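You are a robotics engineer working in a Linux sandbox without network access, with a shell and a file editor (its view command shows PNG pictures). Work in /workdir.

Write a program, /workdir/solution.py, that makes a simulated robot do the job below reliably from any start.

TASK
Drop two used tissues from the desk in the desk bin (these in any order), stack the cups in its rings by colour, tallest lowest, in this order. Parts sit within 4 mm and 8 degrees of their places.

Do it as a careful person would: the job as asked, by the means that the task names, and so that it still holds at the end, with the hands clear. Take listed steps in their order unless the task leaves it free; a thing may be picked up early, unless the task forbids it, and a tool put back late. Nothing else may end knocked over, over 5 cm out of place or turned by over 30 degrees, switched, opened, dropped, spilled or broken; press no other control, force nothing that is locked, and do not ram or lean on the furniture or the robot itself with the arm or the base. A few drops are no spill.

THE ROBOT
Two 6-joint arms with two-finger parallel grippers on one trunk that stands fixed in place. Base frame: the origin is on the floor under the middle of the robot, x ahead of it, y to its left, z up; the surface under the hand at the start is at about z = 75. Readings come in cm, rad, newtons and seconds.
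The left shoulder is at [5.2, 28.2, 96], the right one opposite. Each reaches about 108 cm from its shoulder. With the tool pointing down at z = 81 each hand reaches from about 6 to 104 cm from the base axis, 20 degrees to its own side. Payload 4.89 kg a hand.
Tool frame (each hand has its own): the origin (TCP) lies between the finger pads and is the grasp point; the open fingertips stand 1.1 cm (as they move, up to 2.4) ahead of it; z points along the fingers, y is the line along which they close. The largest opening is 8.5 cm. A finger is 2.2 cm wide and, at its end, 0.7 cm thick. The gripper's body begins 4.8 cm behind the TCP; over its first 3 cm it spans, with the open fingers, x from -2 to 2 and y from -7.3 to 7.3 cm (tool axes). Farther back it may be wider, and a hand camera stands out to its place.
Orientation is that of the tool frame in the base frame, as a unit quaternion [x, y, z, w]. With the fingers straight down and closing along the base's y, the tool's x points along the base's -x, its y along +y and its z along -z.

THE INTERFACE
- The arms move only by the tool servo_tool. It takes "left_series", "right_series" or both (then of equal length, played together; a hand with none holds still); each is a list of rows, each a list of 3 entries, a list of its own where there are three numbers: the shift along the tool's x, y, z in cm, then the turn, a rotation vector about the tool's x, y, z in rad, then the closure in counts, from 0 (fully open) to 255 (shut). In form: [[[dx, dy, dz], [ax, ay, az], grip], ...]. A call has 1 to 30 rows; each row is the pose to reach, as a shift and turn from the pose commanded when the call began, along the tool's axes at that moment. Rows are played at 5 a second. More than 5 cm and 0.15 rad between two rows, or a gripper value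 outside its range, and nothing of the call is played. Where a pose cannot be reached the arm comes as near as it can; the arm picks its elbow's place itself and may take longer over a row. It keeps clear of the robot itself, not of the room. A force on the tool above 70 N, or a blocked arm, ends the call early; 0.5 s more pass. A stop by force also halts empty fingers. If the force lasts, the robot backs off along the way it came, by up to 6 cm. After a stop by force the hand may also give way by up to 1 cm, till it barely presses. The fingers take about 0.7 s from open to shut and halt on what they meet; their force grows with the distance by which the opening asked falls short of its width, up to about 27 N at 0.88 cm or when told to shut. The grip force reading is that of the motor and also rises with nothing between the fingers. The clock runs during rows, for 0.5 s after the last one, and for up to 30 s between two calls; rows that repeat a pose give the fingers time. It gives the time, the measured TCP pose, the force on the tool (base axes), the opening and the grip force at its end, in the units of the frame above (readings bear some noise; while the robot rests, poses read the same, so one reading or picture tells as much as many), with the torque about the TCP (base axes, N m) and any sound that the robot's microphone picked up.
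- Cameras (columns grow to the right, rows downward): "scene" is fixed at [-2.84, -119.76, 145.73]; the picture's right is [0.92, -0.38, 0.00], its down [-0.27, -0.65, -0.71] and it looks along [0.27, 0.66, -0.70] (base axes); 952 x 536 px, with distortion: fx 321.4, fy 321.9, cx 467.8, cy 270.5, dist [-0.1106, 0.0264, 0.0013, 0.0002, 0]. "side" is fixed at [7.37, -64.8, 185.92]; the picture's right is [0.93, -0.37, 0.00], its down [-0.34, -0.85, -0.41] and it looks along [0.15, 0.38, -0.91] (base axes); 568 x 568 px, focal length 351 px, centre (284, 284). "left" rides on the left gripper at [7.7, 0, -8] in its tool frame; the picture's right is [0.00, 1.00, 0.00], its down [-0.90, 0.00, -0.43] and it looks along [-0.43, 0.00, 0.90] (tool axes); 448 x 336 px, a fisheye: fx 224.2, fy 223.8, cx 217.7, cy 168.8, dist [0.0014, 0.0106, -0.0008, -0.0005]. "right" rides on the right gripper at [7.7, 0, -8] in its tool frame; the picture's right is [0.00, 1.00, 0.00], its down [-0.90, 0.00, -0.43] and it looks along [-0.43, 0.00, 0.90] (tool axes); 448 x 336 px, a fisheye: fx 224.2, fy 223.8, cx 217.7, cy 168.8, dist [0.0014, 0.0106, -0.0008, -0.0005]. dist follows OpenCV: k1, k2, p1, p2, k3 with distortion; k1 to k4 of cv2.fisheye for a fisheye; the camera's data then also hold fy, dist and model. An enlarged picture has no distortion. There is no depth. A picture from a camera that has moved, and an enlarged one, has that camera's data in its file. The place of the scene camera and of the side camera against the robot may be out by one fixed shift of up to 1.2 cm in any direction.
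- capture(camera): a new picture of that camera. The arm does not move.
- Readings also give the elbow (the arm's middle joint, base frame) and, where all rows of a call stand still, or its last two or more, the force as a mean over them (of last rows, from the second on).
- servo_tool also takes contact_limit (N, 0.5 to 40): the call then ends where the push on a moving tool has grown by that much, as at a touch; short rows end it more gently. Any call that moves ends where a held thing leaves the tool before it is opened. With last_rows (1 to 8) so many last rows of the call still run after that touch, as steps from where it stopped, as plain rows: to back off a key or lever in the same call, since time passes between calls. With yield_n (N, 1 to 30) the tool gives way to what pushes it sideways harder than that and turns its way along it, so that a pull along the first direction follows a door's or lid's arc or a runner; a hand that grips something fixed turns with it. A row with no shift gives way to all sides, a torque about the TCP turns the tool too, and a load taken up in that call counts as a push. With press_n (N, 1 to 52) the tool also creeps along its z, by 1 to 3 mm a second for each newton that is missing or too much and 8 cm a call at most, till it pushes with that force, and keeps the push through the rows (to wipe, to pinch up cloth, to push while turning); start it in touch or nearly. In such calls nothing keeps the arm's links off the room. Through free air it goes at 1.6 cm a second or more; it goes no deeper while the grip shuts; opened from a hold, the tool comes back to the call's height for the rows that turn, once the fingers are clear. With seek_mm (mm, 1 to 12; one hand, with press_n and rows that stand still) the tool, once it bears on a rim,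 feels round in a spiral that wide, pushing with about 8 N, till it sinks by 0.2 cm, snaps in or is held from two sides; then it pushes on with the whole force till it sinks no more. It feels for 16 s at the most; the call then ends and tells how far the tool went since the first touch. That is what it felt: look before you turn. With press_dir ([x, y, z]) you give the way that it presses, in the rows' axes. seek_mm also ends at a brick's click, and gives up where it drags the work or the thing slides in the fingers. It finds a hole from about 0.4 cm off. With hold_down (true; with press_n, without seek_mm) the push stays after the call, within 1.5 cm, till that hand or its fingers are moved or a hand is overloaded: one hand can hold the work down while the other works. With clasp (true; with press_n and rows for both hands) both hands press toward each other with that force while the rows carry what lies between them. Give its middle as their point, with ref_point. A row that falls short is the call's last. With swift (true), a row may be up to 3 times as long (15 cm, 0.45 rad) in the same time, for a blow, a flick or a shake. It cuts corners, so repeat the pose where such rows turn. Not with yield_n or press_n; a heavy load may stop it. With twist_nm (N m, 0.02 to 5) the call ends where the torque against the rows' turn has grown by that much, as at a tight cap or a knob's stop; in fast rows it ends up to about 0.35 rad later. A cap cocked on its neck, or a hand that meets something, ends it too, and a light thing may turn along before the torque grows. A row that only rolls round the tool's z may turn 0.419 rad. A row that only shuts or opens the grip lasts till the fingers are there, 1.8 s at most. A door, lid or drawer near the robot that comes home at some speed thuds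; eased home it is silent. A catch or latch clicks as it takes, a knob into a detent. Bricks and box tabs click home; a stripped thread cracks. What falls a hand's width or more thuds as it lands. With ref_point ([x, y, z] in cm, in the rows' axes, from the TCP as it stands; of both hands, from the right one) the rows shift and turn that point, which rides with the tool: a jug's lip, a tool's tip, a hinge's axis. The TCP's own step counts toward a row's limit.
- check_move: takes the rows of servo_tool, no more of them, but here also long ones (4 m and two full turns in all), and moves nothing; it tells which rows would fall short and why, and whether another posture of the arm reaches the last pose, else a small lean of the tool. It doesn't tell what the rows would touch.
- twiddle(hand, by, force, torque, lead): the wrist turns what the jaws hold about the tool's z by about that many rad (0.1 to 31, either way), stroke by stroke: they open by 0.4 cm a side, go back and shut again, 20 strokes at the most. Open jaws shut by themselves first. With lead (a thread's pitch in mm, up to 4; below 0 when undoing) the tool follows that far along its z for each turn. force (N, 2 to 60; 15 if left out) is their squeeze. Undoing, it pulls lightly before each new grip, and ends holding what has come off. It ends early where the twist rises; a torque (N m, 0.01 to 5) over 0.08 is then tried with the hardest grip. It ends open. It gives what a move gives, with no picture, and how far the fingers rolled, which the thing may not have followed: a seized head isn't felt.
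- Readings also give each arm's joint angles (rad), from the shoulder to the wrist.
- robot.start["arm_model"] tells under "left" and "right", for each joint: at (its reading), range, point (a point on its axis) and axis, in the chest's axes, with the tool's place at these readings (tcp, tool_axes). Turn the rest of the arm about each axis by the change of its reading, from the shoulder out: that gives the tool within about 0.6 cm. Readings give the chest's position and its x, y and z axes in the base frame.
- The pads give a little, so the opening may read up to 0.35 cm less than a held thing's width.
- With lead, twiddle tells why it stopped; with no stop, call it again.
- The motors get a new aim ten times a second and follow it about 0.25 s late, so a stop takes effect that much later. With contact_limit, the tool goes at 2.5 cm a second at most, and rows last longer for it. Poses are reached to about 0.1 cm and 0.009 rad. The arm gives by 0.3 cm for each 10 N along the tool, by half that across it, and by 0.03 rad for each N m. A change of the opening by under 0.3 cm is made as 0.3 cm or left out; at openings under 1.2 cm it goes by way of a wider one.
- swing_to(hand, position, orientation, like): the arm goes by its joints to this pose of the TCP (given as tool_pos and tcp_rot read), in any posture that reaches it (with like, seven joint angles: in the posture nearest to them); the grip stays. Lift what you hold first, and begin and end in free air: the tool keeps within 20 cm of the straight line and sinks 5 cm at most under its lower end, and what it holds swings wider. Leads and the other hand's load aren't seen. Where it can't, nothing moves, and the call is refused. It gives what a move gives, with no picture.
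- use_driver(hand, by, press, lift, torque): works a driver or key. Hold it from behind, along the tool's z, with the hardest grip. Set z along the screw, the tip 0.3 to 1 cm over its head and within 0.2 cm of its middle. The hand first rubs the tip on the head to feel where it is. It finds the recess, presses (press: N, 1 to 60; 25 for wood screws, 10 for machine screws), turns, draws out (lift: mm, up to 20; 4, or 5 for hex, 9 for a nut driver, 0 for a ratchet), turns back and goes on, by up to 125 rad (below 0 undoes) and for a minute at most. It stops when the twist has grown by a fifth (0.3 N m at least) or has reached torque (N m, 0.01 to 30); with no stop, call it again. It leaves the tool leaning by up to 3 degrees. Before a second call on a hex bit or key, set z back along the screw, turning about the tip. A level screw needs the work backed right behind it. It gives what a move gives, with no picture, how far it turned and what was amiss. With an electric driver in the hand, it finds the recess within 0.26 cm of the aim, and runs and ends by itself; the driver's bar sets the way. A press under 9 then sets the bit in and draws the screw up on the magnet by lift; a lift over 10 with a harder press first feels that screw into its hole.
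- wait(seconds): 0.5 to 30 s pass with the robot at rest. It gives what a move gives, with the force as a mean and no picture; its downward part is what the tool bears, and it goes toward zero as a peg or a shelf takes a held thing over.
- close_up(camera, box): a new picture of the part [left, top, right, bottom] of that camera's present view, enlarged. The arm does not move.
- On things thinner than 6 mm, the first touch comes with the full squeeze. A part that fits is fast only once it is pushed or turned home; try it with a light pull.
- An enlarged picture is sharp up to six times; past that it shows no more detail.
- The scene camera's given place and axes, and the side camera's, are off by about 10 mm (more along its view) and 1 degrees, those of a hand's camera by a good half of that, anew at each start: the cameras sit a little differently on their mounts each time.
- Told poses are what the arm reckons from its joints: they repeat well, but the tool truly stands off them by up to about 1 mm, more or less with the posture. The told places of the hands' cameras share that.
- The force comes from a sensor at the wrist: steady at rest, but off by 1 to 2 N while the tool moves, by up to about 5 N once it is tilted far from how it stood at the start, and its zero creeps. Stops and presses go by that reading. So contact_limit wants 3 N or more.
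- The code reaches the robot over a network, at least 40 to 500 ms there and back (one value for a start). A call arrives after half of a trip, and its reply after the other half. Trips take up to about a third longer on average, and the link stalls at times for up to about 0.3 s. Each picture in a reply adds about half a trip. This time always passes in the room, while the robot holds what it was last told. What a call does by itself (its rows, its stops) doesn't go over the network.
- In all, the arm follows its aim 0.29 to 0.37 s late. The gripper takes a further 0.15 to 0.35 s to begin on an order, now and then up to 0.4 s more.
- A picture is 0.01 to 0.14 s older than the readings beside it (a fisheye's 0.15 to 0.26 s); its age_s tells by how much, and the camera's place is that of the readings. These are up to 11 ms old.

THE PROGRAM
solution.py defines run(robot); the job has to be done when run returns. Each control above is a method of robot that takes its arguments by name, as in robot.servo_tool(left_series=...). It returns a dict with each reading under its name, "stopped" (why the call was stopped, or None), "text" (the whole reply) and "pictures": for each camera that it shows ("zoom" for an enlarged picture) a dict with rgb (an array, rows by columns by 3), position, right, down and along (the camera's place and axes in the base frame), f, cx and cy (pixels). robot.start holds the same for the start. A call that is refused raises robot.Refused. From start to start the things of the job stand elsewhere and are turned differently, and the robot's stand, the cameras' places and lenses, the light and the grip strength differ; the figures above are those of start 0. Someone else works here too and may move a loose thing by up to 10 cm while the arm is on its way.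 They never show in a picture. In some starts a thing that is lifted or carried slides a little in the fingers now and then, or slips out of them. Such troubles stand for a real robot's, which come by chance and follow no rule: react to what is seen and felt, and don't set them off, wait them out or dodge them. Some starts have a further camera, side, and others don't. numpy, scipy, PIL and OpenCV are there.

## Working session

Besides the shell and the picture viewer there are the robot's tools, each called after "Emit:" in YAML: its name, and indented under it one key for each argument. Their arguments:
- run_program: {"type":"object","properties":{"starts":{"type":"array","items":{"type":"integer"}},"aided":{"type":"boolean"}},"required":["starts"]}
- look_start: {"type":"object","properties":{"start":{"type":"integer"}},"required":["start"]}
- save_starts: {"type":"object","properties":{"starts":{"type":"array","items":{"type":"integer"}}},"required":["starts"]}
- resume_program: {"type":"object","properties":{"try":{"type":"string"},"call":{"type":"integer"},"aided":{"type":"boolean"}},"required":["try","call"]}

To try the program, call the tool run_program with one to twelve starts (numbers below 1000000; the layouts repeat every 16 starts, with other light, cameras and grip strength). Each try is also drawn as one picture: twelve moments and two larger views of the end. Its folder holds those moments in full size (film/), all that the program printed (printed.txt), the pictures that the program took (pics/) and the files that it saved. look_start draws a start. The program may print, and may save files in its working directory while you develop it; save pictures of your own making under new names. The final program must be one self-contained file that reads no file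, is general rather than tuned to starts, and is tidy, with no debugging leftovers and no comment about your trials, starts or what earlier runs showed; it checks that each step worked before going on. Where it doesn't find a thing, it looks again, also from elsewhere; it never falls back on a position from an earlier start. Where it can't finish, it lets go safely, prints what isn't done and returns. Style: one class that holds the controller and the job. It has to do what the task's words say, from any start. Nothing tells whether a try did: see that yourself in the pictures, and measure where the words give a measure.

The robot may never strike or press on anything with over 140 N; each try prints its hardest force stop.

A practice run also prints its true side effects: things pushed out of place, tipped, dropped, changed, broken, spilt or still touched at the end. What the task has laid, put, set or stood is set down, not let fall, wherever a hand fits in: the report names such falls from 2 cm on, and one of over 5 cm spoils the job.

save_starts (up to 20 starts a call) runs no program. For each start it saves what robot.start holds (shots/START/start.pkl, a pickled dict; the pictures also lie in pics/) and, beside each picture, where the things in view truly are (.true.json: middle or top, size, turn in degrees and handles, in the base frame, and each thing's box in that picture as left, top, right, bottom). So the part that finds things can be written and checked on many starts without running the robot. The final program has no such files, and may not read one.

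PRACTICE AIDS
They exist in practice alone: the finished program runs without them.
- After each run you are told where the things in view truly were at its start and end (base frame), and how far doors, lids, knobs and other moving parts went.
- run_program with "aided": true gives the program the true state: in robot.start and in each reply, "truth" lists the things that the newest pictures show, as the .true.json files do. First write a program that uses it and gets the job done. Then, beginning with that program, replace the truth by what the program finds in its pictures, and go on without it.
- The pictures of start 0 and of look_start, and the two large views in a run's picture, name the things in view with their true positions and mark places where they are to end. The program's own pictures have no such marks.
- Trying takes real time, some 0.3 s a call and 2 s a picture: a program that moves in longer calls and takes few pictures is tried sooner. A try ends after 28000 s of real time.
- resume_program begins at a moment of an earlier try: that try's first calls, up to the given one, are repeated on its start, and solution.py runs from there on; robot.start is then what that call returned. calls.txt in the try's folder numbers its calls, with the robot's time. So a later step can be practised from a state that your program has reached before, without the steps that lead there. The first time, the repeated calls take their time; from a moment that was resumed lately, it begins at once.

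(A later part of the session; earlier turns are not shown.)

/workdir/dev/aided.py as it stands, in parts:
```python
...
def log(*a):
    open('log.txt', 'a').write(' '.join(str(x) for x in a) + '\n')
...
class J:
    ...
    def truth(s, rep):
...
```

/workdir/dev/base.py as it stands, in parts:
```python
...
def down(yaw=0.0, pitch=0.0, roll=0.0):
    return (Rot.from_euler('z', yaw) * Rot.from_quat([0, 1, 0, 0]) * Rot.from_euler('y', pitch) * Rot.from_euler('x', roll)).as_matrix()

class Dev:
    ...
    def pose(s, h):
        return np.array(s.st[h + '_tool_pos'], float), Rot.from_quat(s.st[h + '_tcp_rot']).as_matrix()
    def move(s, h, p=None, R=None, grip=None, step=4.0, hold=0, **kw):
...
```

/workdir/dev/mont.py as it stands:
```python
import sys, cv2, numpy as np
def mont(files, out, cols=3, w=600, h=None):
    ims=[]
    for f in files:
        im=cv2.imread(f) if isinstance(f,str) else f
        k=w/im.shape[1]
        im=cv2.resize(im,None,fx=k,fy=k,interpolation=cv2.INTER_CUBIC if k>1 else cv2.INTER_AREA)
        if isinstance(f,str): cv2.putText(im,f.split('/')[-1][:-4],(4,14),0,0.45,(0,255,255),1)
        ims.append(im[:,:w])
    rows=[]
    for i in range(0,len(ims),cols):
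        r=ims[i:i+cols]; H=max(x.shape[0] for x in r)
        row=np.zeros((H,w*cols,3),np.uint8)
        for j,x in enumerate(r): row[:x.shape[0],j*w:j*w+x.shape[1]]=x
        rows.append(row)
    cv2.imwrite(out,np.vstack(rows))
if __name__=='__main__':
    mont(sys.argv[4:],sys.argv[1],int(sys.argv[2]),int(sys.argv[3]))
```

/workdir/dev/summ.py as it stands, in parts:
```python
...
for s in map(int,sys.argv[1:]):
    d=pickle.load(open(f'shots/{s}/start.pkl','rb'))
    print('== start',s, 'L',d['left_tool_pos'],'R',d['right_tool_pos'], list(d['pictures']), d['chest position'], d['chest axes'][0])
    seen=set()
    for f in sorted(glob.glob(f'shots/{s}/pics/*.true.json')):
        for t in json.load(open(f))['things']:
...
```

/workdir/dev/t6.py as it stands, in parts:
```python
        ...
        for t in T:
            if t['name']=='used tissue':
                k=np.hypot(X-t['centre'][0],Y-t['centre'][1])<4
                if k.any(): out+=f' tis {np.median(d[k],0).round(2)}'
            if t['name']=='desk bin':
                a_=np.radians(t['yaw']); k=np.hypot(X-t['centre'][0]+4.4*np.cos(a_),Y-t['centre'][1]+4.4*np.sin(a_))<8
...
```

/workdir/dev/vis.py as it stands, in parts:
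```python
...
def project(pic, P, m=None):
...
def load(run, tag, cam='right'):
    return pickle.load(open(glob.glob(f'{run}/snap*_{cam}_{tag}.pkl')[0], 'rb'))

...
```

View /workdir/v/a.png

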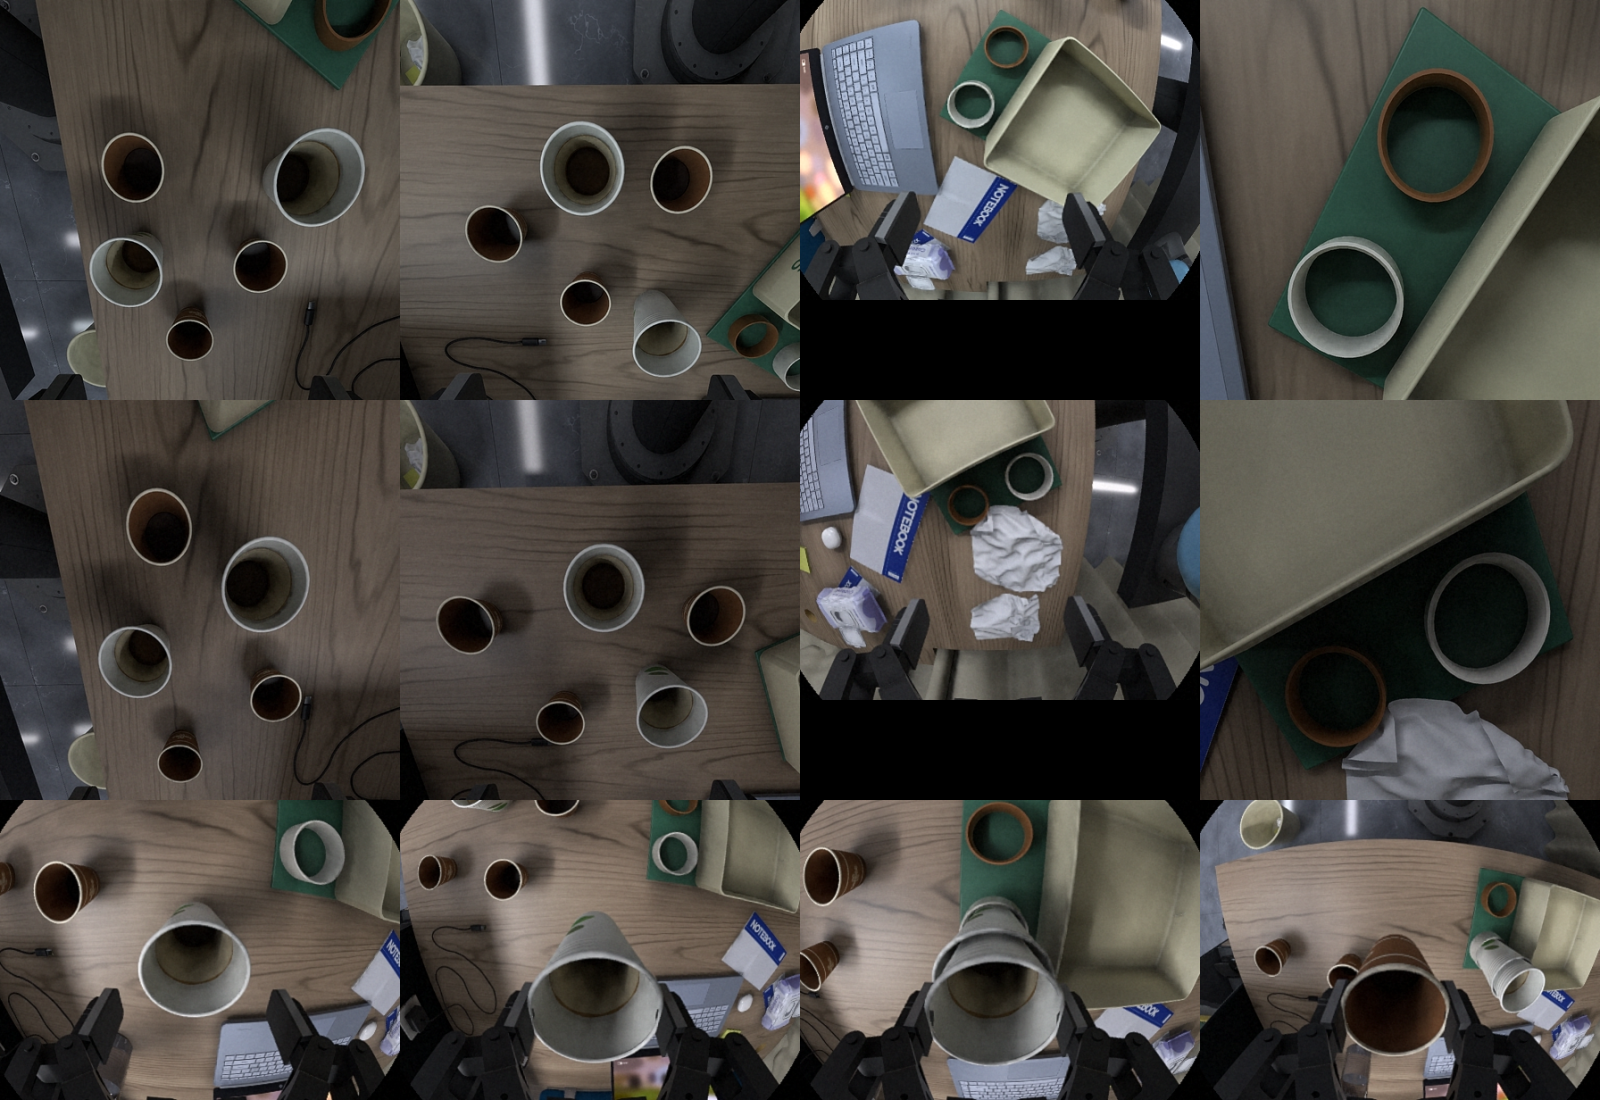

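```bash
cd /workdir; cat > dev/p1.py <<'E'
import sys; sys.path.insert(0,'dev')
from vis import *
from mont import mont
import time
def plan(pic,z,box,res,m=None,img=None):
    xs=np.arange(box[0],box[1],res); ys=np.arange(box[2],box[3],res)
    X,Y=np.meshgrid(xs,ys,indexing='ij')
    uv=project(pic,np.dstack([X,Y,np.full_like(X,z)]),m).astype(np.float32)
    return cv2.remap(pic['rgb'] if img is None else img,uv[...,0],uv[...,1],cv2.INTER_CUBIC),X,Y
def rim_candidates(pic,box,m=None,z=83.,res=.15):
    o,X,Y=plan(pic,z,box,res,m)
    g=np.log(o[...,1:].mean(2,dtype=np.float32)+20)
    g=cv2.GaussianBlur(g,(0,0),1.0)
    xx,yy,xy=[cv2.Sobel(g,-1,*d,ksize=3) for d in ((2,0),(0,2),(1,1))]
    # ridge tensor
    lam=-(xx+yy)/2+np.hypot((xx-yy)/2,xy)
    ang=np.arctan2(-xy,-(xx-yy)/2)
    s=np.clip(lam/0.08,0,1)
    best=np.zeros_like(g); rad=np.zeros_like(g)
    k=np.arange(-32,33)*res; U,V=np.meshgrid(k,k); rr=np.hypot(U,V); th=2*np.arctan2(V,U)
    for r in np.arange(2.6,4.45,.12):
        K=np.exp(-((rr-r)/.13)**2/2); K=(K/K.sum()).astype(np.float32)
        sc=cv2.filter2D(s*np.cos(ang),-1,K*np.cos(th).astype(np.float32))+cv2.filter2D(s*np.sin(ang),-1,K*np.sin(th).astype(np.float32))
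        rad[sc>best]=r; best=np.maximum(best,sc)
    pk=(best==cv2.dilate(best,np.ones((31,31))))&(best>.2)
    return sorted([(best[i,j],X[i,j],Y[i,j],rad[i,j]) for i,j in zip(*np.nonzero(pk))],reverse=True),o,s
if __name__=='__main__':
  ims=[]
  for s in (0,3,5,6,14,24):
    run=f'runs/004_start{s}'
    T=pickle.load(open(run+'/truth.pkl','rb')); cups=np.array([t['centre'] for t in T if 'cup' in t['name']])
    for tag in ('survey1','cups1','cups1z'):
        pic=load(run,tag)['pic']; t=time.time()
        c,o,sm=rim_candidates(pic,(15,75,-62,10))
        print(s,tag,round(time.time()-t,2),' '.join(f"{'+' if np.hypot(*(cups[:,:2]-[x,y]).T).min()<3.5 else '-'}{sc:.2f}/{r:.1f}" for sc,x,y,r in c[:8]))
        if s in (3,6): ims+=[o[...,::-1].copy(),cv2.cvtColor((sm*255).astype(np.uint8),cv2.COLOR_GRAY2BGR)]
  mont(ims,'v/a.png',4,400)
E
python3 dev/p1.py
```

```text
0 survey1 0.27 +0.92/3.0 +0.91/3.0 +0.90/4.0 +0.87/3.0 +0.86/3.9 -0.66/2.7 -0.57/3.1 -0.52/3.3
0 cups1 0.26 +0.86/4.3 -0.84/3.0 +0.84/3.0 +0.83/3.0 +0.82/3.9 +0.82/3.0 -0.77/2.6 -0.51/3.2
0 cups1z 0.25 +0.85/2.6 +0.79/3.0 +0.79/4.3 +0.77/3.0 +0.76/3.0 -0.69/2.6 -0.49/2.8 -0.45/2.8
3 survey1 0.24 +0.97/2.8 +0.96/2.8 +0.96/2.8 +0.96/3.9 +0.93/3.7 -0.52/3.4 -0.48/3.2 -0.46/2.8
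3 cups1 0.25 +0.94/4.0 +0.93/2.8 +0.93/2.8 +0.92/2.7 +0.89/3.7 -0.51/3.6 -0.46/3.1 -0.45/2.6
3 cups1z 0.25 +0.87/4.0 +0.86/3.7 +0.84/2.8 +0.80/2.8 +0.78/2.8 -0.46/2.8 -0.40/2.6 -0.39/3.4
5 survey1 0.25 +0.91/4.0 +0.91/2.8 +0.90/3.0 +0.89/3.8 +0.86/3.0 -0.54/3.2 -0.49/3.8 -0.45/4.3
5 cups1 0.25 +0.88/4.2 +0.86/3.0 +0.85/3.9 +0.85/2.8 +0.83/2.8 -0.53/3.2 -0.41/3.7 -0.40/4.4
5 cups1z 0.25 +0.82/3.9 +0.80/3.0 +0.77/4.2 +0.76/2.8 +0.73/2.8 -0.43/2.8 -0.43/2.8 -0.41/3.2
6 survey1 0.25 +0.96/3.9 +0.95/2.8 +0.95/2.8 -0.95/2.8 +0.94/2.8 +0.93/3.7 -0.73/2.6 -0.46/3.9
6 cups1 0.24 +0.95/2.7 -0.94/2.7 +0.92/2.8 +0.91/4.0 +0.90/2.7 +0.89/3.8 -0.58/2.6 -0.47/2.8
6 cups1z 0.25 +0.86/4.0 +0.85/3.7 +0.85/2.8 +0.81/2.7 +0.79/2.7 -0.39/2.6 -0.37/2.6 -0.37/2.6
14 survey1 0.25 +0.89/3.0 +0.88/4.0 +0.86/3.0 +0.86/3.8 +0.85/3.0 -0.51/3.2 -0.42/2.8 -0.41/2.8
14 cups1 0.25 -0.78/4.4 -0.53/3.0 -0.45/2.6 -0.43/2.6 -0.38/2.6 -0.36/2.7 -0.35/2.8 -0.35/3.0
14 cups1z 0.23 -0.70/4.4 -0.47/2.8 -0.47/2.6 -0.45/3.6 -0.39/2.6 -0.39/2.6 -0.33/2.6 -0.33/3.1
24 survey1 0.25 +0.91/2.8 +0.91/2.8 +0.87/4.0 +0.87/2.8 +0.85/3.8 -0.53/3.4 -0.45/2.7 -0.43/2.8
24 cups1 0.25 +0.89/2.8 +0.88/4.0 +0.88/2.8 +0.84/3.8 +0.84/2.8 -0.52/3.0 -0.48/3.4 -0.43/2.6
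24 cups1z 0.24 +0.84/3.8 +0.81/2.8 +0.80/2.8 +0.78/4.2 +0.77/2.8 -0.61/3.0 -0.47/2.7 -0.40/3.0
```

```bash
cd /workdir; grep -rl -i goal shots/0 start0 runs/007_start20 pics 2>/dev/null | head; ls pics | head -50 | tr '\n' ' '; ls runs/007_start20 runs/007_start20/film | tr '\n' ' '; cat runs/007_start20/printed.txt | tail -30 | cut -c1-300
```

```text
runs/007_start20: calls.txt film film.png log.txt pics printed.txt solution.py  runs/007_start20/film: 00_0s.png 01_12s.png 02_33s.png 03_44s.png 04_68s.png 05_81s.png 06_102s.png 07_115s.png 08_137s.png 09_154s.png 10_183s.png 11_204s.png 
```

View /workdir/runs/007_start20/film.png

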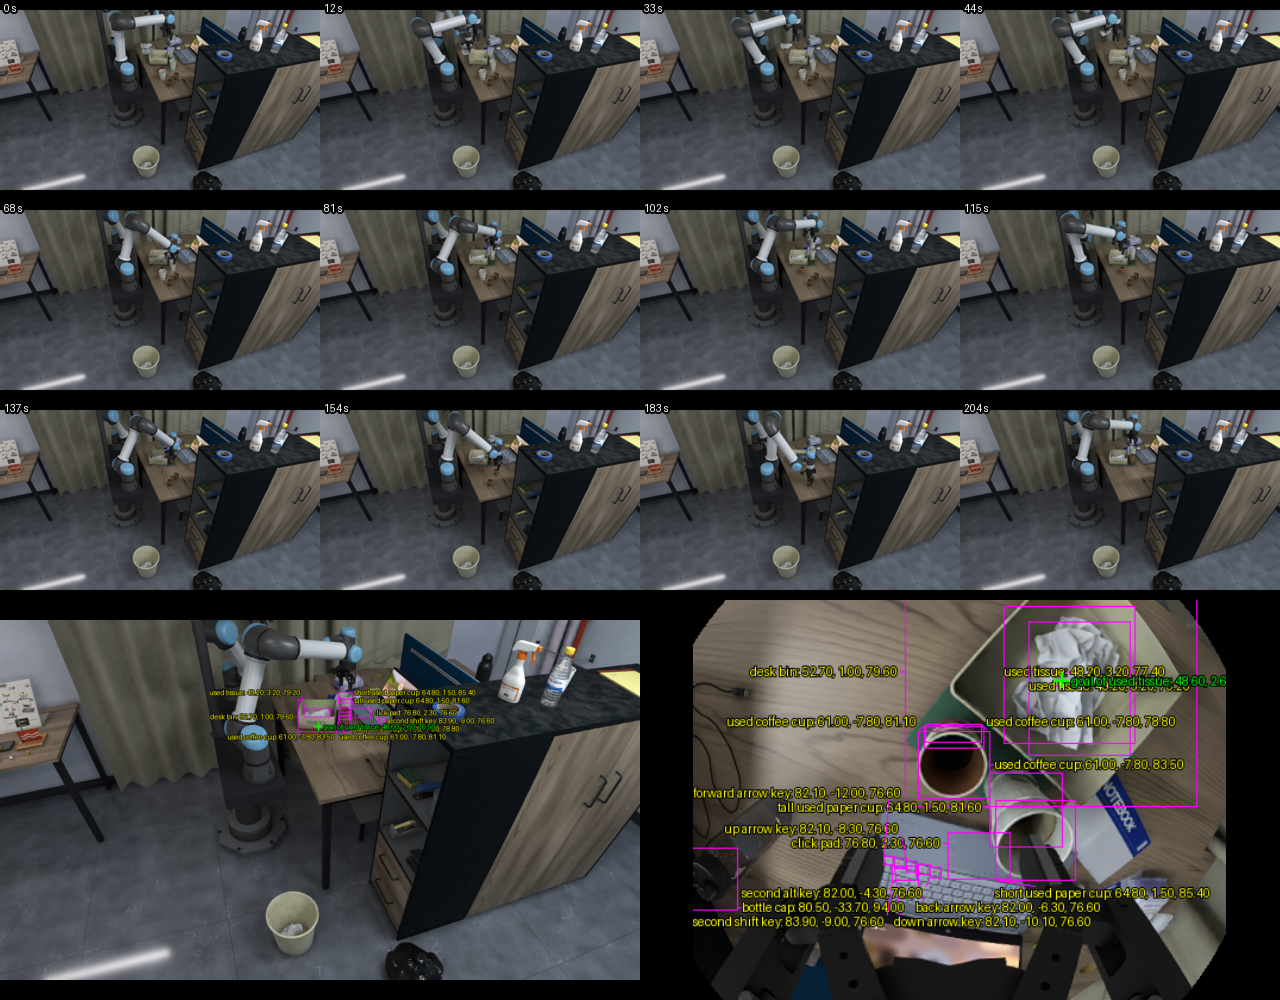

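```bash
cd /workdir; cat > dev/p2.py <<'E'
import sys; sys.path.insert(0,'dev')
from p1 import *
def tint(pic):
    l=np.log(cv2.GaussianBlur(pic['rgb'].astype(np.float32),(0,0),0.8)+4)
    ch=np.dstack([l[...,0]-l[...,1], l[...,1]-l[...,2], l[...,1]])
    o,X,Y=plan(pic,75,(25,70,-55,60),1.0,img=ch)
    v=o.reshape(-1,3); v=v[v[:,2]>3.4]
    H,a,b=np.histogram2d(v[:,0],v[:,1],bins=[np.arange(-0.1,0.5,.01),np.arange(-.1,.6,.01)])
    H=cv2.GaussianBlur(H,(0,0),2)
    pk=(H==cv2.dilate(H,np.ones((7,7))))&(H>.2*H.max())
    i,j=max(zip(*np.nonzero(pk)),key=lambda q:a[q[0]]); w=np.array([a[i]+.005,b[j]+.005])
    near=np.linalg.norm(v[:,:2]-w,axis=1)<.04
    ref=np.median(v[near],0)
    return ch-ref,ref
def sample(pic,img,P,m=None):
    uv=project(pic,P,m).astype(np.float32)
    return cv2.remap(img,uv[...,0],uv[...,1],cv2.INTER_LINEAR,borderMode=cv2.BORDER_REPLICATE)
def find_box(pic,t,c=(45,10),half=36):
    res=.4; g=np.arange(-half,half,res); U,V=np.meshgrid(g,g,indexing='ij'); best=[]
    beige=((abs(t[...,0]+.11)<.06)&(abs(t[...,1]-.03)<.12)).astype(np.float32)
    img=np.dstack([t*np.float32([3,2,1]),beige]); n=25
    for yaw in np.radians(np.arange(0,90,2.)):
        X=c[0]+U*np.cos(yaw)-V*np.sin(yaw); Y=c[1]+U*np.sin(yaw)+V*np.cos(yaw)
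        o=sample(pic,img,np.dstack([X,Y,84.2+0*X]))
        sc=[]
        for ax in (0,1):
            d=np.gradient(o[...,:3],axis=ax); 
            e=np.minimum(np.linalg.norm(d,axis=2),.08)-np.minimum(np.linalg.norm(np.gradient(o[...,:3],axis=1-ax),axis=2),.08)
            e=cv2.blur(e,(43,2) if ax==0 else (2,43))/.08
            sc+=[np.roll(e,k,ax) for k in (n,-n)]
        inside=cv2.blur(o[...,3],(47,47))
        s=(np.mean(sc,0)+np.min(sc,0))/2*np.minimum(inside/.4,1)
        i,j=np.unravel_index(s.argmax(),s.shape); best.append((s[i,j],X[i,j],Y[i,j],np.degrees(yaw),inside[i,j]))
    best.sort(reverse=True)
    b=best[0]; other=[q[0] for q in best if np.hypot(q[1]-b[1],q[2]-b[2])>3 or abs((q[3]-b[3]+45)%90-45)>10]
    return b,other[0]
def find_tissues(pic,t):
    res=.25
    o,X,Y=plan(pic,76.5,(12,90,-30,80),res,img=t)
    mask=((np.hypot(o[...,0]+.135,o[...,1]+.175)<.075)&(o[...,2]>-.5)).astype(np.uint8)
    mask=cv2.morphologyEx(mask,cv2.MORPH_CLOSE,np.ones((3,3)))
    D=cv2.distanceTransform(mask,cv2.DIST_L2,5)*res
    L=o[...,2]; w=np.abs(cv2.GaussianBlur(L,(0,0),1)-cv2.GaussianBlur(L,(0,0),4))
    out=[]
    while D.max()>2:
        i,j=np.unravel_index(D.argmax(),D.shape); r=D[i,j]; d=np.hypot(X-X[i,j],Y-Y[i,j])
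        k=d<r-1.2
        out.append((X[i,j],Y[i,j],r,np.median(w[k]),np.median(L[k]),*np.median(o[k][:,:2],0)))
        D[d<r+4]=0
    return out,mask
if __name__=='__main__':
  sets=[]
  for s in (0,3,5,6,14,24):
    run=f'runs/004_start{s}'
    T=pickle.load(open(run+'/truth.pkl','rb'))
    for cam,tag in (('left','survey'),('right','survey2'),('right','survey1')): sets.append((f'{s}{cam[0]}{tag[-1]}',load(run,tag,cam)['pic'],T))
  for s in range(16):
    d=pickle.load(open(f'shots/{s}/start.pkl','rb')); T=[t for f in glob.glob(f'shots/{s}/pics/*.true.json') for t in json.load(open(f))['things']]
    sets.append((f'S{s}l',d['pictures']['left'],T))
  for name,pic,T in sets:
    t0=time.time(); t,ref=tint(pic); b,second=find_box(pic,t); tb=[q for q in T if q['name']=='desk bin'][0]; a=np.radians(tb['yaw'])
    e=np.array(b[1:3])-(np.array(tb['centre'][:2])-4.4*np.array([np.cos(a),np.sin(a)]))
    line=f"{name} {ref.round(2)} box {b[0]:.2f}/{second:.2f} in {b[4]:.2f} err {e.round(1)} {(b[3]-tb['yaw']+45)%90-45:.0f} {time.time()-t0:.1f}s"
    if 'l' in name:
        ts,mask=find_tissues(pic,t); tt=np.array([q['centre'][:2] for q in T if q['name']=='used tissue'])
        for q in ts:
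            d=np.hypot(*(tt-q[:2]).T).min(); line+=f"\n      {'+%.1f'%d if d<6 else '-(%.0f,%.0f)'%q[:2]} r{q[2]:.1f} w{q[3]:.3f} L{q[4]:.2f} {q[5]:.2f} {q[6]:.2f}".replace('\n     ',' |')
    print(line)
E
python3 dev/p2.py
```

```text
0ly [0.08 0.12 4.44] box 0.63/0.22 in 0.86 err [-0.8  0.8] 1 0.3s | -(90,43) r7.3 w0.050 L0.67 -0.14 -0.19 | +0.1 r7.3 w0.063 L0.49 -0.13 -0.17 | +0.1 r6.8 w0.069 L0.54 -0.14 -0.17 | -(22,7) r6.2 w0.024 L-0.05 -0.15 -0.22 | -(69,24) r4.2 w0.005 L0.66 -0.14 -0.20 | -(20,49) r3.8 w0.019 L-0.34 -0.14 -0.21 | -(64,16) r3.4 w0.020 L0.67 -0.14 -0.19 | -(20,41) r2.8 w0.040 L-0.24 -0.16 -0.23 | -(12,-8) r2.8 w0.025 L-0.39 -0.12 -0.19 | -(12,-1) r2.8 w0.020 L-0.36 -0.12 -0.19 | -(12,6) r2.7 w0.019 L-0.38 -0.11 -0.19 | -(21,18) r2.5 w0.032 L-0.27 -0.14 -0.18 | -(81,23) r2.4 w0.115 L0.83 -0.13 -0.17 | -(12,12) r2.1 w0.011 L-0.47 -0.12 -0.19
0r2 [0.1  0.14 4.49] box 0.54/0.20 in 0.98 err [-0.5  0.2] -3 0.2s
0r1 [0.1  0.14 4.54] box 0.50/0.20 in 1.00 err [-0.1  0.6] -1 0.2s
3ly [0.17 0.2  4.41] box 0.68/0.22 in 0.97 err [0.1 0.7] 0 0.2s | +1.1 r7.3 w0.062 L0.59 -0.15 -0.19 | +0.8 r6.8 w0.063 L0.54 -0.14 -0.19 | -(77,46) r5.4 w0.048 L0.72 -0.15 -0.20 | -(55,26) r4.4 w0.010 L0.69 -0.15 -0.22 | -(12,-16) r4.0 w0.011 L-0.46 -0.13 -0.20 | -(12,-8) r4.0 w0.009 L-0.33 -0.13 -0.20 | -(12,0) r4.0 w0.016 L-0.18 -0.12 -0.20 | -(12,8) r4.0 w0.011 L-0.21 -0.12 -0.20 | -(71,28) r2.7 w0.140 L0.91 -0.14 -0.18 | -(54,18) r2.3 w0.014 L0.64 -0.15 -0.22 | -(56,34) r2.1 w0.035 L0.72 -0.15 -0.21
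3r2 [0.16 0.21 4.5 ] box 0.65/0.28 in 0.99 err [0.3 0.8] -2 0.2s
3r1 [0.16 0.2  4.56] box 0.73/0.29 in 1.00 err [0.5 0.7] 0 0.2s
5ly [0.1  0.15 4.41] box 0.45/0.25 in 0.73 err [-0.6  0.4] 1 0.2s | -(90,59) r7.5 w0.035 L0.65 -0.15 -0.19 | +0.4 r7.0 w0.066 L0.59 -0.14 -0.18 | +1.6 r6.8 w0.056 L0.57 -0.14 -0.18 | -(22,13) r6.0 w0.022 L0.01 -0.16 -0.22 | -(21,51) r5.0 w0.014 L-0.32 -0.15 -0.20 | -(69,36) r4.5 w0.006 L0.73 -0.14 -0.20 | -(20,40) r3.5 w0.016 L-0.26 -0.16 -0.22 | -(63,30) r2.7 w0.008 L0.71 -0.14 -0.21 | -(80,38) r2.6 w0.127 L0.90 -0.13 -0.17 | -(12,-12) r2.5 w0.024 L-0.31 -0.14 -0.19 | -(12,-5) r2.5 w0.012 L-0.26 -0.13 -0.19 | -(12,1) r2.5 w0.028 L-0.24 -0.14 -0.18 | -(12,8) r2.5 w0.026 L-0.25 -0.13 -0.19 | -(12,14) r2.2 w0.022 L-0.38 -0.14 -0.19 | -(18,3) r2.1 w0.032 L-0.13 -0.15 -0.21
5r2 [0.13 0.12 4.53] box 0.60/0.28 in 0.96 err [-0.   0.3] -1 0.2s
5r1 [0.13 0.13 4.59] box 0.65/0.20 in 1.00 err [-0.6  0.4] 1 0.2s
6ly [0.14 0.2  4.42] box 0.46/0.19 in 0.96 err [-0.6  2.1] 1 0.2s | +0.9 r7.2 w0.053 L0.61 -0.14 -0.18 | +0.4 r6.7 w0.056 L0.61 -0.15 -0.19 | -(76,52) r5.5 w0.038 L0.71 -0.15 -0.20 | -(59,32) r4.4 w0.008 L0.73 -0.14 -0.22 | -(12,-5) r4.0 w0.011 L-0.27 -0.13 -0.18 | -(12,9) r4.0 w0.017 L-0.17 -0.14 -0.17 | -(70,33) r2.6 w0.130 L0.93 -0.14 -0.18 | -(80,60) r2.2 w0.059 L0.77 -0.15 -0.21 | -(53,25) r2.1 w0.026 L0.64 -0.15 -0.21
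6r2 [0.14 0.21 4.41] box 0.62/0.24 in 0.98 err [0.5 0.4] 1 0.2s
6r1 [0.14 0.2  4.41] box 0.60/0.19 in 0.99 err [ 0.4 -0.4] 1 0.2s
14ly [0.12 0.24 4.37] box 0.42/0.26 in 0.94 err [-0.3 -1.5] -1 0.2s | -(88,49) r8.2 w0.042 L0.73 -0.15 -0.20 | +0.8 r7.3 w0.072 L0.42 -0.13 -0.18 | +1.0 r7.0 w0.058 L0.53 -0.14 -0.19 | -(65,25) r4.7 w0.008 L0.78 -0.14 -0.21 | -(20,5) r4.0 w0.039 L0.26 -0.15 -0.22 | -(20,38) r3.8 w0.028 L-0.18 -0.14 -0.23 | -(20,46) r3.8 w0.020 L-0.15 -0.14 -0.22 | -(20,13) r3.7 w0.010 L0.10 -0.15 -0.23 | -(78,26) r2.7 w0.125 L0.92 -0.13 -0.18 | -(12,-10) r2.5 w0.027 L-0.25 -0.14 -0.19 | -(12,-3) r2.5 w0.027 L-0.26 -0.12 -0.21 | -(12,4) r2.5 w0.028 L-0.25 -0.12 -0.21 | -(12,10) r2.5 w0.021 L-0.26 -0.12 -0.21 | -(60,18) r2.5 w0.009 L0.81 -0.14 -0.21 | -(67,34) r2.1 w0.023 L0.77 -0.14 -0.22
14r2 [0.14 0.19 4.63] box 0.58/0.21 in 0.95 err [-0.2  0.5] -1 0.2s
14r1 [0.15 0.22 4.5 ] box 0.48/0.28 in 1.00 err [-0.3  0.9] 3 0.2s
24ly [0.09 0.14 4.47] box 0.69/0.28 in 0.90 err [-0.5  0.5] -1 0.2s | +0.7 r7.1 w0.076 L0.60 -0.14 -0.18 | +0.8 r6.8 w0.062 L0.52 -0.14 -0.18 | -(83,46) r5.8 w0.043 L0.65 -0.14 -0.19 | -(64,26) r4.5 w0.007 L0.70 -0.14 -0.20 | -(20,10) r3.8 w0.046 L0.27 -0.14 -0.19 | -(21,48) r3.5 w0.018 L-0.38 -0.14 -0.19 | -(12,13) r3.2 w0.009 L-0.41 -0.13 -0.18 | -(12,-6) r3.0 w0.011 L-0.40 -0.13 -0.18 | -(12,1) r3.0 w0.008 L-0.40 -0.13 -0.18 | -(76,28) r2.7 w0.126 L0.84 -0.13 -0.17 | -(21,2) r2.7 w0.033 L-0.10 -0.16 -0.22 | -(61,18) r2.3 w0.039 L0.72 -0.14 -0.20
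24r2 [0.12 0.17 4.61] box 0.61/0.25 in 1.00 err [-0.5 -0. ] -1 0.2s
24r1 [0.12 0.17 4.72] box 0.41/0.20 in 1.00 err [ 0.2 -0.5] -1 0.2s
S0l [0.09 0.14 4.48] box 0.20/0.18 in 0.93 err [-0.4  0.6] 1 0.2s | -(90,46) r8.5 w0.044 L0.69 -0.15 -0.20 | +1.6 r6.2 w0.062 L0.62 -0.15 -0.19 | +4.3 r5.0 w0.048 L0.45 -0.15 -0.19 | -(68,18) r4.3 w0.011 L0.67 -0.15 -0.22 | -(72,26) r4.2 w0.004 L0.65 -0.15 -0.22 | -(81,23) r2.6 w0.126 L0.80 -0.14 -0.19 | +6.0 r2.1 w0.150 L0.63 -0.15 -0.20
S1l [0.23 0.24 4.54] box 0.66/0.18 in 0.89 err [-0.9 -0.1] 1 0.2s | +0.8 r7.3 w0.055 L0.62 -0.15 -0.19 | +2.1 r6.8 w0.050 L0.58 -0.15 -0.19 | -(63,35) r4.3 w0.010 L0.70 -0.15 -0.22 | -(82,-30) r2.8 w0.020 L-0.37 -0.12 -0.20 | -(80,54) r2.7 w0.030 L0.76 -0.15 -0.22 | -(74,38) r2.5 w0.133 L0.85 -0.15 -0.19 | -(65,44) r2.3 w0.022 L0.67 -0.15 -0.22 | -(21,0) r2.1 w0.014 L0.01 -0.16 -0.24
S2l [0.08 0.15 4.48] box 0.60/0.32 in 0.94 err [0.1 0.9] 0 0.2s | +0.9 r7.5 w0.056 L0.62 -0.14 -0.19 | -(90,45) r7.0 w0.032 L0.70 -0.15 -0.20 | +0.3 r6.8 w0.053 L0.64 -0.15 -0.19 | -(70,22) r4.6 w0.005 L0.70 -0.14 -0.22 | -(26,-8) r4.0 w0.036 L0.14 -0.17 -0.21 | -(65,15) r3.1 w0.004 L0.70 -0.15 -0.22 | -(22,-16) r2.9 w0.018 L0.30 -0.18 -0.23 | -(82,23) r2.7 w0.115 L0.85 -0.14 -0.18 | -(27,-0) r2.3 w0.043 L0.29 -0.17 -0.21
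S3l [0.17 0.21 4.31] box 0.11/0.11 in 0.59 err [-12.9 -28.2] 22 0.2s | -(76,46) r5.6 w0.057 L0.69 -0.16 -0.21 | -(56,25) r4.3 w0.010 L0.65 -0.15 -0.22 | +5.2 r3.8 w0.098 L0.51 -0.14 -0.18 | -(38,29) r3.7 w0.067 L0.49 -0.15 -0.20 | -(57,34) r2.9 w0.011 L0.68 -0.15 -0.22 | -(72,28) r2.6 w0.138 L0.88 -0.15 -0.19
S4l [0.16 0.17 4.4 ] box 0.16/0.14 in 0.52 err [-44.8 -15. ] 10 0.2s | -(88,49) r7.0 w0.036 L0.67 -0.16 -0.21 | +4.6 r4.2 w0.077 L0.62 -0.15 -0.19 | -(68,18) r4.2 w0.009 L0.68 -0.15 -0.22 | -(72,26) r4.1 w0.005 L0.64 -0.15 -0.23 | -(50,27) r2.5 w0.041 L0.74 -0.15 -0.20 | -(82,24) r2.4 w0.120 L0.80 -0.15 -0.19
S5l [0.08 0.11 4.66] box 0.63/0.21 in 0.64 err [-0.6  0.4] 1 0.2s | +0.4 r7.0 w0.072 L0.40 -0.12 -0.14 | -(90,58) r7.0 w0.044 L0.47 -0.13 -0.16 | +1.2 r6.5 w0.056 L0.41 -0.12 -0.15 | -(78,6) r6.2 w0.008 L0.45 -0.17 -0.24 | -(90,26) r5.8 w0.035 L0.27 -0.15 -0.23 | -(68,36) r4.5 w0.009 L0.53 -0.12 -0.17 | -(80,30) r3.2 w0.026 L0.27 -0.16 -0.24 | -(88,3) r2.8 w0.035 L0.32 -0.16 -0.23 | -(70,44) r2.3 w0.014 L0.51 -0.12 -0.17 | -(80,38) r2.2 w0.127 L0.70 -0.11 -0.13
S6l [0.14 0.2  4.47] box 0.28/0.20 in 0.97 err [0.5 2.2] -1 0.2s | -(74,52) r5.4 w0.045 L0.63 -0.15 -0.20 | -(60,32) r4.3 w0.009 L0.70 -0.14 -0.22 | +5.6 r3.9 w0.047 L0.57 -0.14 -0.19 | +4.9 r3.9 w0.075 L0.60 -0.14 -0.18 | -(71,34) r2.7 w0.133 L0.86 -0.14 -0.18 | -(54,26) r2.5 w0.012 L0.60 -0.14 -0.22
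S7l [0.17 0.22 4.25] box 0.40/0.20 in 0.91 err [-0.2  0. ] 0 0.2s | -(81,46) r5.6 w0.045 L0.68 -0.16 -0.21 | -(62,26) r4.3 w0.009 L0.63 -0.16 -0.23 | +4.6 r4.0 w0.092 L0.57 -0.15 -0.19 | -(43,29) r3.2 w0.035 L0.22 -0.15 -0.18 | -(76,28) r2.7 w0.136 L0.85 -0.15 -0.20 | -(68,32) r2.5 w0.030 L0.70 -0.16 -0.23 | -(42,36) r2.1 w0.073 L0.56 -0.16 -0.20
S8l [0.15 0.16 4.37] box 0.30/0.20 in 0.95 err [0.6 0.7] -1 0.2s | +1.7 r6.6 w0.053 L0.53 -0.15 -0.20 | +4.2 r5.5 w0.062 L0.49 -0.15 -0.20 | -(65,27) r4.3 w0.007 L0.73 -0.15 -0.22 | -(82,44) r3.1 w0.050 L0.80 -0.16 -0.22 | -(62,19) r2.8 w0.018 L0.75 -0.15 -0.22 | -(76,28) r2.7 w0.130 L0.88 -0.15 -0.19
S9l [0.18 0.18 4.47] box 0.45/0.24 in 0.91 err [0.8 2. ] -1 0.2s | +2.0 r7.0 w0.056 L0.59 -0.15 -0.20 | +1.8 r6.5 w0.054 L0.59 -0.15 -0.20 | -(58,27) r4.1 w0.009 L0.69 -0.15 -0.22 | -(80,55) r4.0 w0.034 L0.80 -0.16 -0.21 | -(72,-20) r2.6 w0.014 L0.44 -0.08 -0.13 | -(60,35) r2.5 w0.016 L0.69 -0.15 -0.23 | -(76,28) r2.5 w0.137 L0.86 -0.15 -0.19 | -(78,47) r2.3 w0.123 L0.68 -0.16 -0.21
S10l [0.11 0.13 4.46] box 0.55/0.25 in 0.97 err [0.4 1.2] 0 0.2s | +1.3 r6.7 w0.055 L0.57 -0.15 -0.19 | +3.0 r6.2 w0.056 L0.64 -0.14 -0.19 | -(80,47) r5.7 w0.038 L0.67 -0.15 -0.20 | -(62,21) r4.4 w0.011 L0.72 -0.15 -0.21 | -(65,29) r4.2 w0.003 L0.69 -0.15 -0.21 | -(76,28) r2.6 w0.138 L0.83 -0.14 -0.18
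S11l [0.15 0.16 4.59] box 0.58/0.19 in 0.96 err [ 0.2 -0. ] 0 0.2s | +1.4 r6.7 w0.068 L0.25 -0.14 -0.18 | +1.4 r6.7 w0.059 L0.59 -0.15 -0.19 | -(75,16) r4.5 w0.007 L0.72 -0.15 -0.21 | -(31,-9) r2.8 w0.139 L0.83 -0.16 -0.19 | -(70,10) r2.7 w0.010 L0.75 -0.15 -0.21 | -(86,18) r2.6 w0.130 L0.85 -0.14 -0.17
S12l [0.14 0.18 4.39] box 0.24/0.16 in 0.36 err [  2.4 -20.9] -5 0.2s | +1.1 r6.7 w0.046 L0.57 -0.15 -0.20 | +3.8 r5.6 w0.046 L0.62 -0.15 -0.20 | -(81,51) r5.3 w0.043 L0.64 -0.16 -0.21 | -(65,26) r4.3 w0.007 L0.68 -0.15 -0.23 | -(60,19) r2.7 w0.006 L0.70 -0.15 -0.23 | -(76,28) r2.6 w0.118 L0.82 -0.15 -0.19
S13l [0.11 0.13 4.53] box 0.42/0.18 in 0.81 err [-0.2 -0.5] 1 0.2s | +1.2 r7.4 w0.060 L0.49 -0.14 -0.18 | +0.9 r6.8 w0.065 L0.48 -0.14 -0.18 | -(81,52) r5.8 w0.056 L0.60 -0.14 -0.19 | -(64,30) r4.5 w0.007 L0.70 -0.14 -0.20 | -(69,2) r3.6 w0.035 L0.90 -0.17 -0.21 | -(66,10) r2.6 w0.132 L0.26 -0.11 -0.18 | -(76,32) r2.6 w0.137 L0.83 -0.13 -0.17
S14l [0.12 0.25 4.37] box 0.09/0.08 in 0.32 err [16.8  3.7] 11 0.2s | -(82,46) r5.8 w0.044 L0.68 -0.15 -0.21 | +3.5 r4.6 w0.079 L0.48 -0.14 -0.18 | -(65,26) r4.5 w0.007 L0.72 -0.15 -0.22 | +5.7 r4.3 w0.069 L0.53 -0.15 -0.20 | -(60,19) r3.0 w0.007 L0.76 -0.15 -0.22 | -(77,27) r2.7 w0.118 L0.84 -0.14 -0.19 | +4.0 r2.4 w0.112 L0.29 -0.15 -0.20
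S15l [0.08 0.12 4.59] box 0.55/0.25 in 0.97 err [-1.   0.5] 1 0.2s | +0.3 r7.2 w0.050 L0.39 -0.13 -0.16 | +1.0 r6.7 w0.055 L0.47 -0.13 -0.17 | -(81,52) r5.9 w0.043 L0.65 -0.14 -0.18 | -(63,31) r4.4 w0.009 L0.73 -0.13 -0.19 | -(20,12) r3.5 w0.046 L0.35 -0.14 -0.19 | -(69,-1) r3.5 w0.015 L0.84 -0.17 -0.22 | -(74,33) r2.7 w0.144 L0.84 -0.12 -0.15 | -(19,4) r2.2 w0.059 L-0.04 -0.14 -0.21 | -(57,25) r2.2 w0.022 L0.77 -0.13 -0.19
```

```bash
cd /workdir; cat > solution.py <<'E'
import sys; sys.path.insert(0,'/workdir/dev')
from base import *
def run(robot):
    d=Dev(robot)
    d.move('left',[68,40,125],down(),hold=2)
    d.move('right',[40,-25,100],down(),hold=2)
    def chk(p,yaw,pitch,show=False):
        p0,R0=d.pose('right'); n=max(1,int(np.ceil(abs(yaw)/1.0)))
        rows=[[list(R0.T@(np.array([p[0],p[1],100.])-p0)*k/n),list(Rot.from_matrix(R0.T@down(yaw*k/n)).as_rotvec()),0] for k in range(1,n+1)]
        rows.append([list(R0.T@(np.array(p)-p0)),list(Rot.from_matrix(R0.T@down(yaw,pitch)).as_rotvec()),0])
        r=robot.check_move(right_series=rows)
        if show: log({k:v for k,v in r.items()})
        return r
    chk([40,-25,82],0.5,0,True); chk([27,-33,84],0,0,True); chk([120,-33,84],0,0,True)
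    out={}
    for p in ([24,-30,84],[28,-33,84],[28,-14,81],[24,1,82],[24,11,82],[40,28,82],[55,-45,81]):
        for yaw in range(-180,181,30): out[(tuple(p),yaw,0)]=chk(p,np.radians(yaw),0)['text']
    for p in ([30,-30,79],[45,-25,79],[55,-40,79]):
        for pitch in (-42,42):
            for yaw in range(-180,181,30): out[(tuple(p),yaw,pitch)]=chk(p,np.radians(yaw),np.radians(pitch))['text']
    pickle.dump(out,open('chk.pkl','wb'))
E
```

```text
(no output)
```

Emit:
run_program:
  starts: [3]
  aided: true

```text
start 3: the program ran to its end; ended at 91 s after 174 calls; force stops 0; side effects: none; picture: runs/009_start3/film.png
truly, at the start (base frame, cm): used tissue middle [32.7, 31.7, 76.1], its own corners [[24.5, 39.5, 75.0], [28.7, 29.7, 76.5], [39.0, 24.8, 78.5], [37.4, 34.9, 78.4]], 69% lying open; desk bin middle [40.0, 7.9, 79.9], turned 88.0 degrees; used tissue middle [34.0, 49.4, 76.1], its own corners [[28.3, 53.0, 79.3], [28.0, 42.5, 75.2], [41.3, 43.8, 78.4], [41.3, 57.1, 75.0]], 75% lying open; tall used paper cup middle [41.4, -16.4, 80.8], turned 55.0 degrees; short used paper cup middle [28.6, -28.5, 79.8], turned -74.0 degrees; used coffee cup middle [30.6, -17.6, 78.0], turned -96.0 degrees; used coffee cup middle [45.5, -27.1, 78.0], turned -76.0 degrees; used coffee cup middle [37.0, -40.8, 78.0], turned -93.0 degrees; bottle cap middle [70.5, -28.7, 94.0], turned -90.0 degrees; wipes lid middle [72.2, 52.0, 82.5], turned to 170.0 degrees (shut 0.0, open 150.0); wet wipe middle [72.8, 46.1, 80.4], its own corners [[66.5, 41.7, 80.3], [65.8, 48.7, 80.7], [79.2, 50.1, 80.7], [79.9, 43.1, 80.3]], 36% lying open; wet wipes pack middle [72.8, 46.1, 78.5], turned -84.0 degrees; large notebook cover middle [54.1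, 26.9, 75.8], turned to 2.0 degrees (shut 0.0, open 175.0); drinking bottle middle [70.5, -28.5, 84.5], turned -90.0 degrees; large notebook middle [52.9, 26.5, 75.3], turned -108.0 degrees; small notebook cover middle [71.3, 43.3, 75.4], turned to -0.0 degrees (shut 0.0, open 175.0)
truly, at the end (base frame, cm): used tissue middle [32.7, 31.7, 76.1], its own corners [[24.5, 39.5, 75.0], [28.7, 29.7, 76.5], [39.0, 24.8, 78.5], [37.4, 34.9, 78.4]], 69% lying open; desk bin middle [40.0, 7.9, 79.9], turned 88.0 degrees; used tissue middle [34.0, 49.4, 76.1], its own corners [[28.3, 53.0, 79.3], [28.0, 42.5, 75.2], [41.3, 43.8, 78.4], [41.3, 57.1, 75.0]], 75% lying open; tall used paper cup middle [41.4, -16.4, 80.8], turned 55.0 degrees; short used paper cup middle [28.6, -28.5, 79.8], turned -74.0 degrees; used coffee cup middle [30.6, -17.6, 78.0], turned -96.0 degrees; used coffee cup middle [45.5, -27.1, 78.0], turned -76.0 degrees; used coffee cup middle [37.0, -40.8, 78.0], turned -93.0 degrees; charging plug middle [51.5, -36.9, 75.4], turned 90.0 degrees; bottle cap middle [70.5, -28.7, 94.0], turned -90.0 degrees; drinking bottle middle [70.5, -28.5, 84.5], turned -90.0 degrees; sticky note middle [60.0, -59.0, 106.0], turned 180.0 degrees; charging cable middle [67.7, -47.8, 75.9]; forward arrow key middle [72.1, -7.0, 76.6], slid to -0.0 (shut 0.0, open 0.1); wipes lid middle [72.2, 52.0, 82.5], turned to 170.0 degrees (shut 0.0, open 150.0); down arrow key middle [72.1, -5.1, 76.6], slid to -0.0 (shut 0.0, open 0.1)
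truly, parts that move: wipes lid turns from 0 (shut) to 150 (open) degrees: 170 at the start, 170 to 170 on the way, 170 at the end; large notebook cover turns from 0 (shut) to 175 (open) degrees: 2 at the start, 2 to 2 on the way, 2 at the end; small notebook cover turns from 0 (shut) to 175 (open) degrees: -0 at the start, -0 to -0 on the way, -0 at the end; forward arrow key slides from 0 (shut) to 1 (open) mm: -0 at the start, -0 to -0 on the way, -0 at the end; down arrow key slides from 0 (shut) to 1 (open) mm: -0 at the start, -0 to -0 on the way, -0 at the end; up arrow key slides from 0 (shut) to 1 (open) mm: -0 at the start, -0 to -0 on the way, -0 at the end; second shift key slides from 0 (shut) to 1 (open) mm: -0 at the start, -0 to -0 on the way, -0 at the end; back arrow key slides from 0 (shut) to 1 (open) mm: -0 at the start, -0 to -0 on the way, -0 at the end
```

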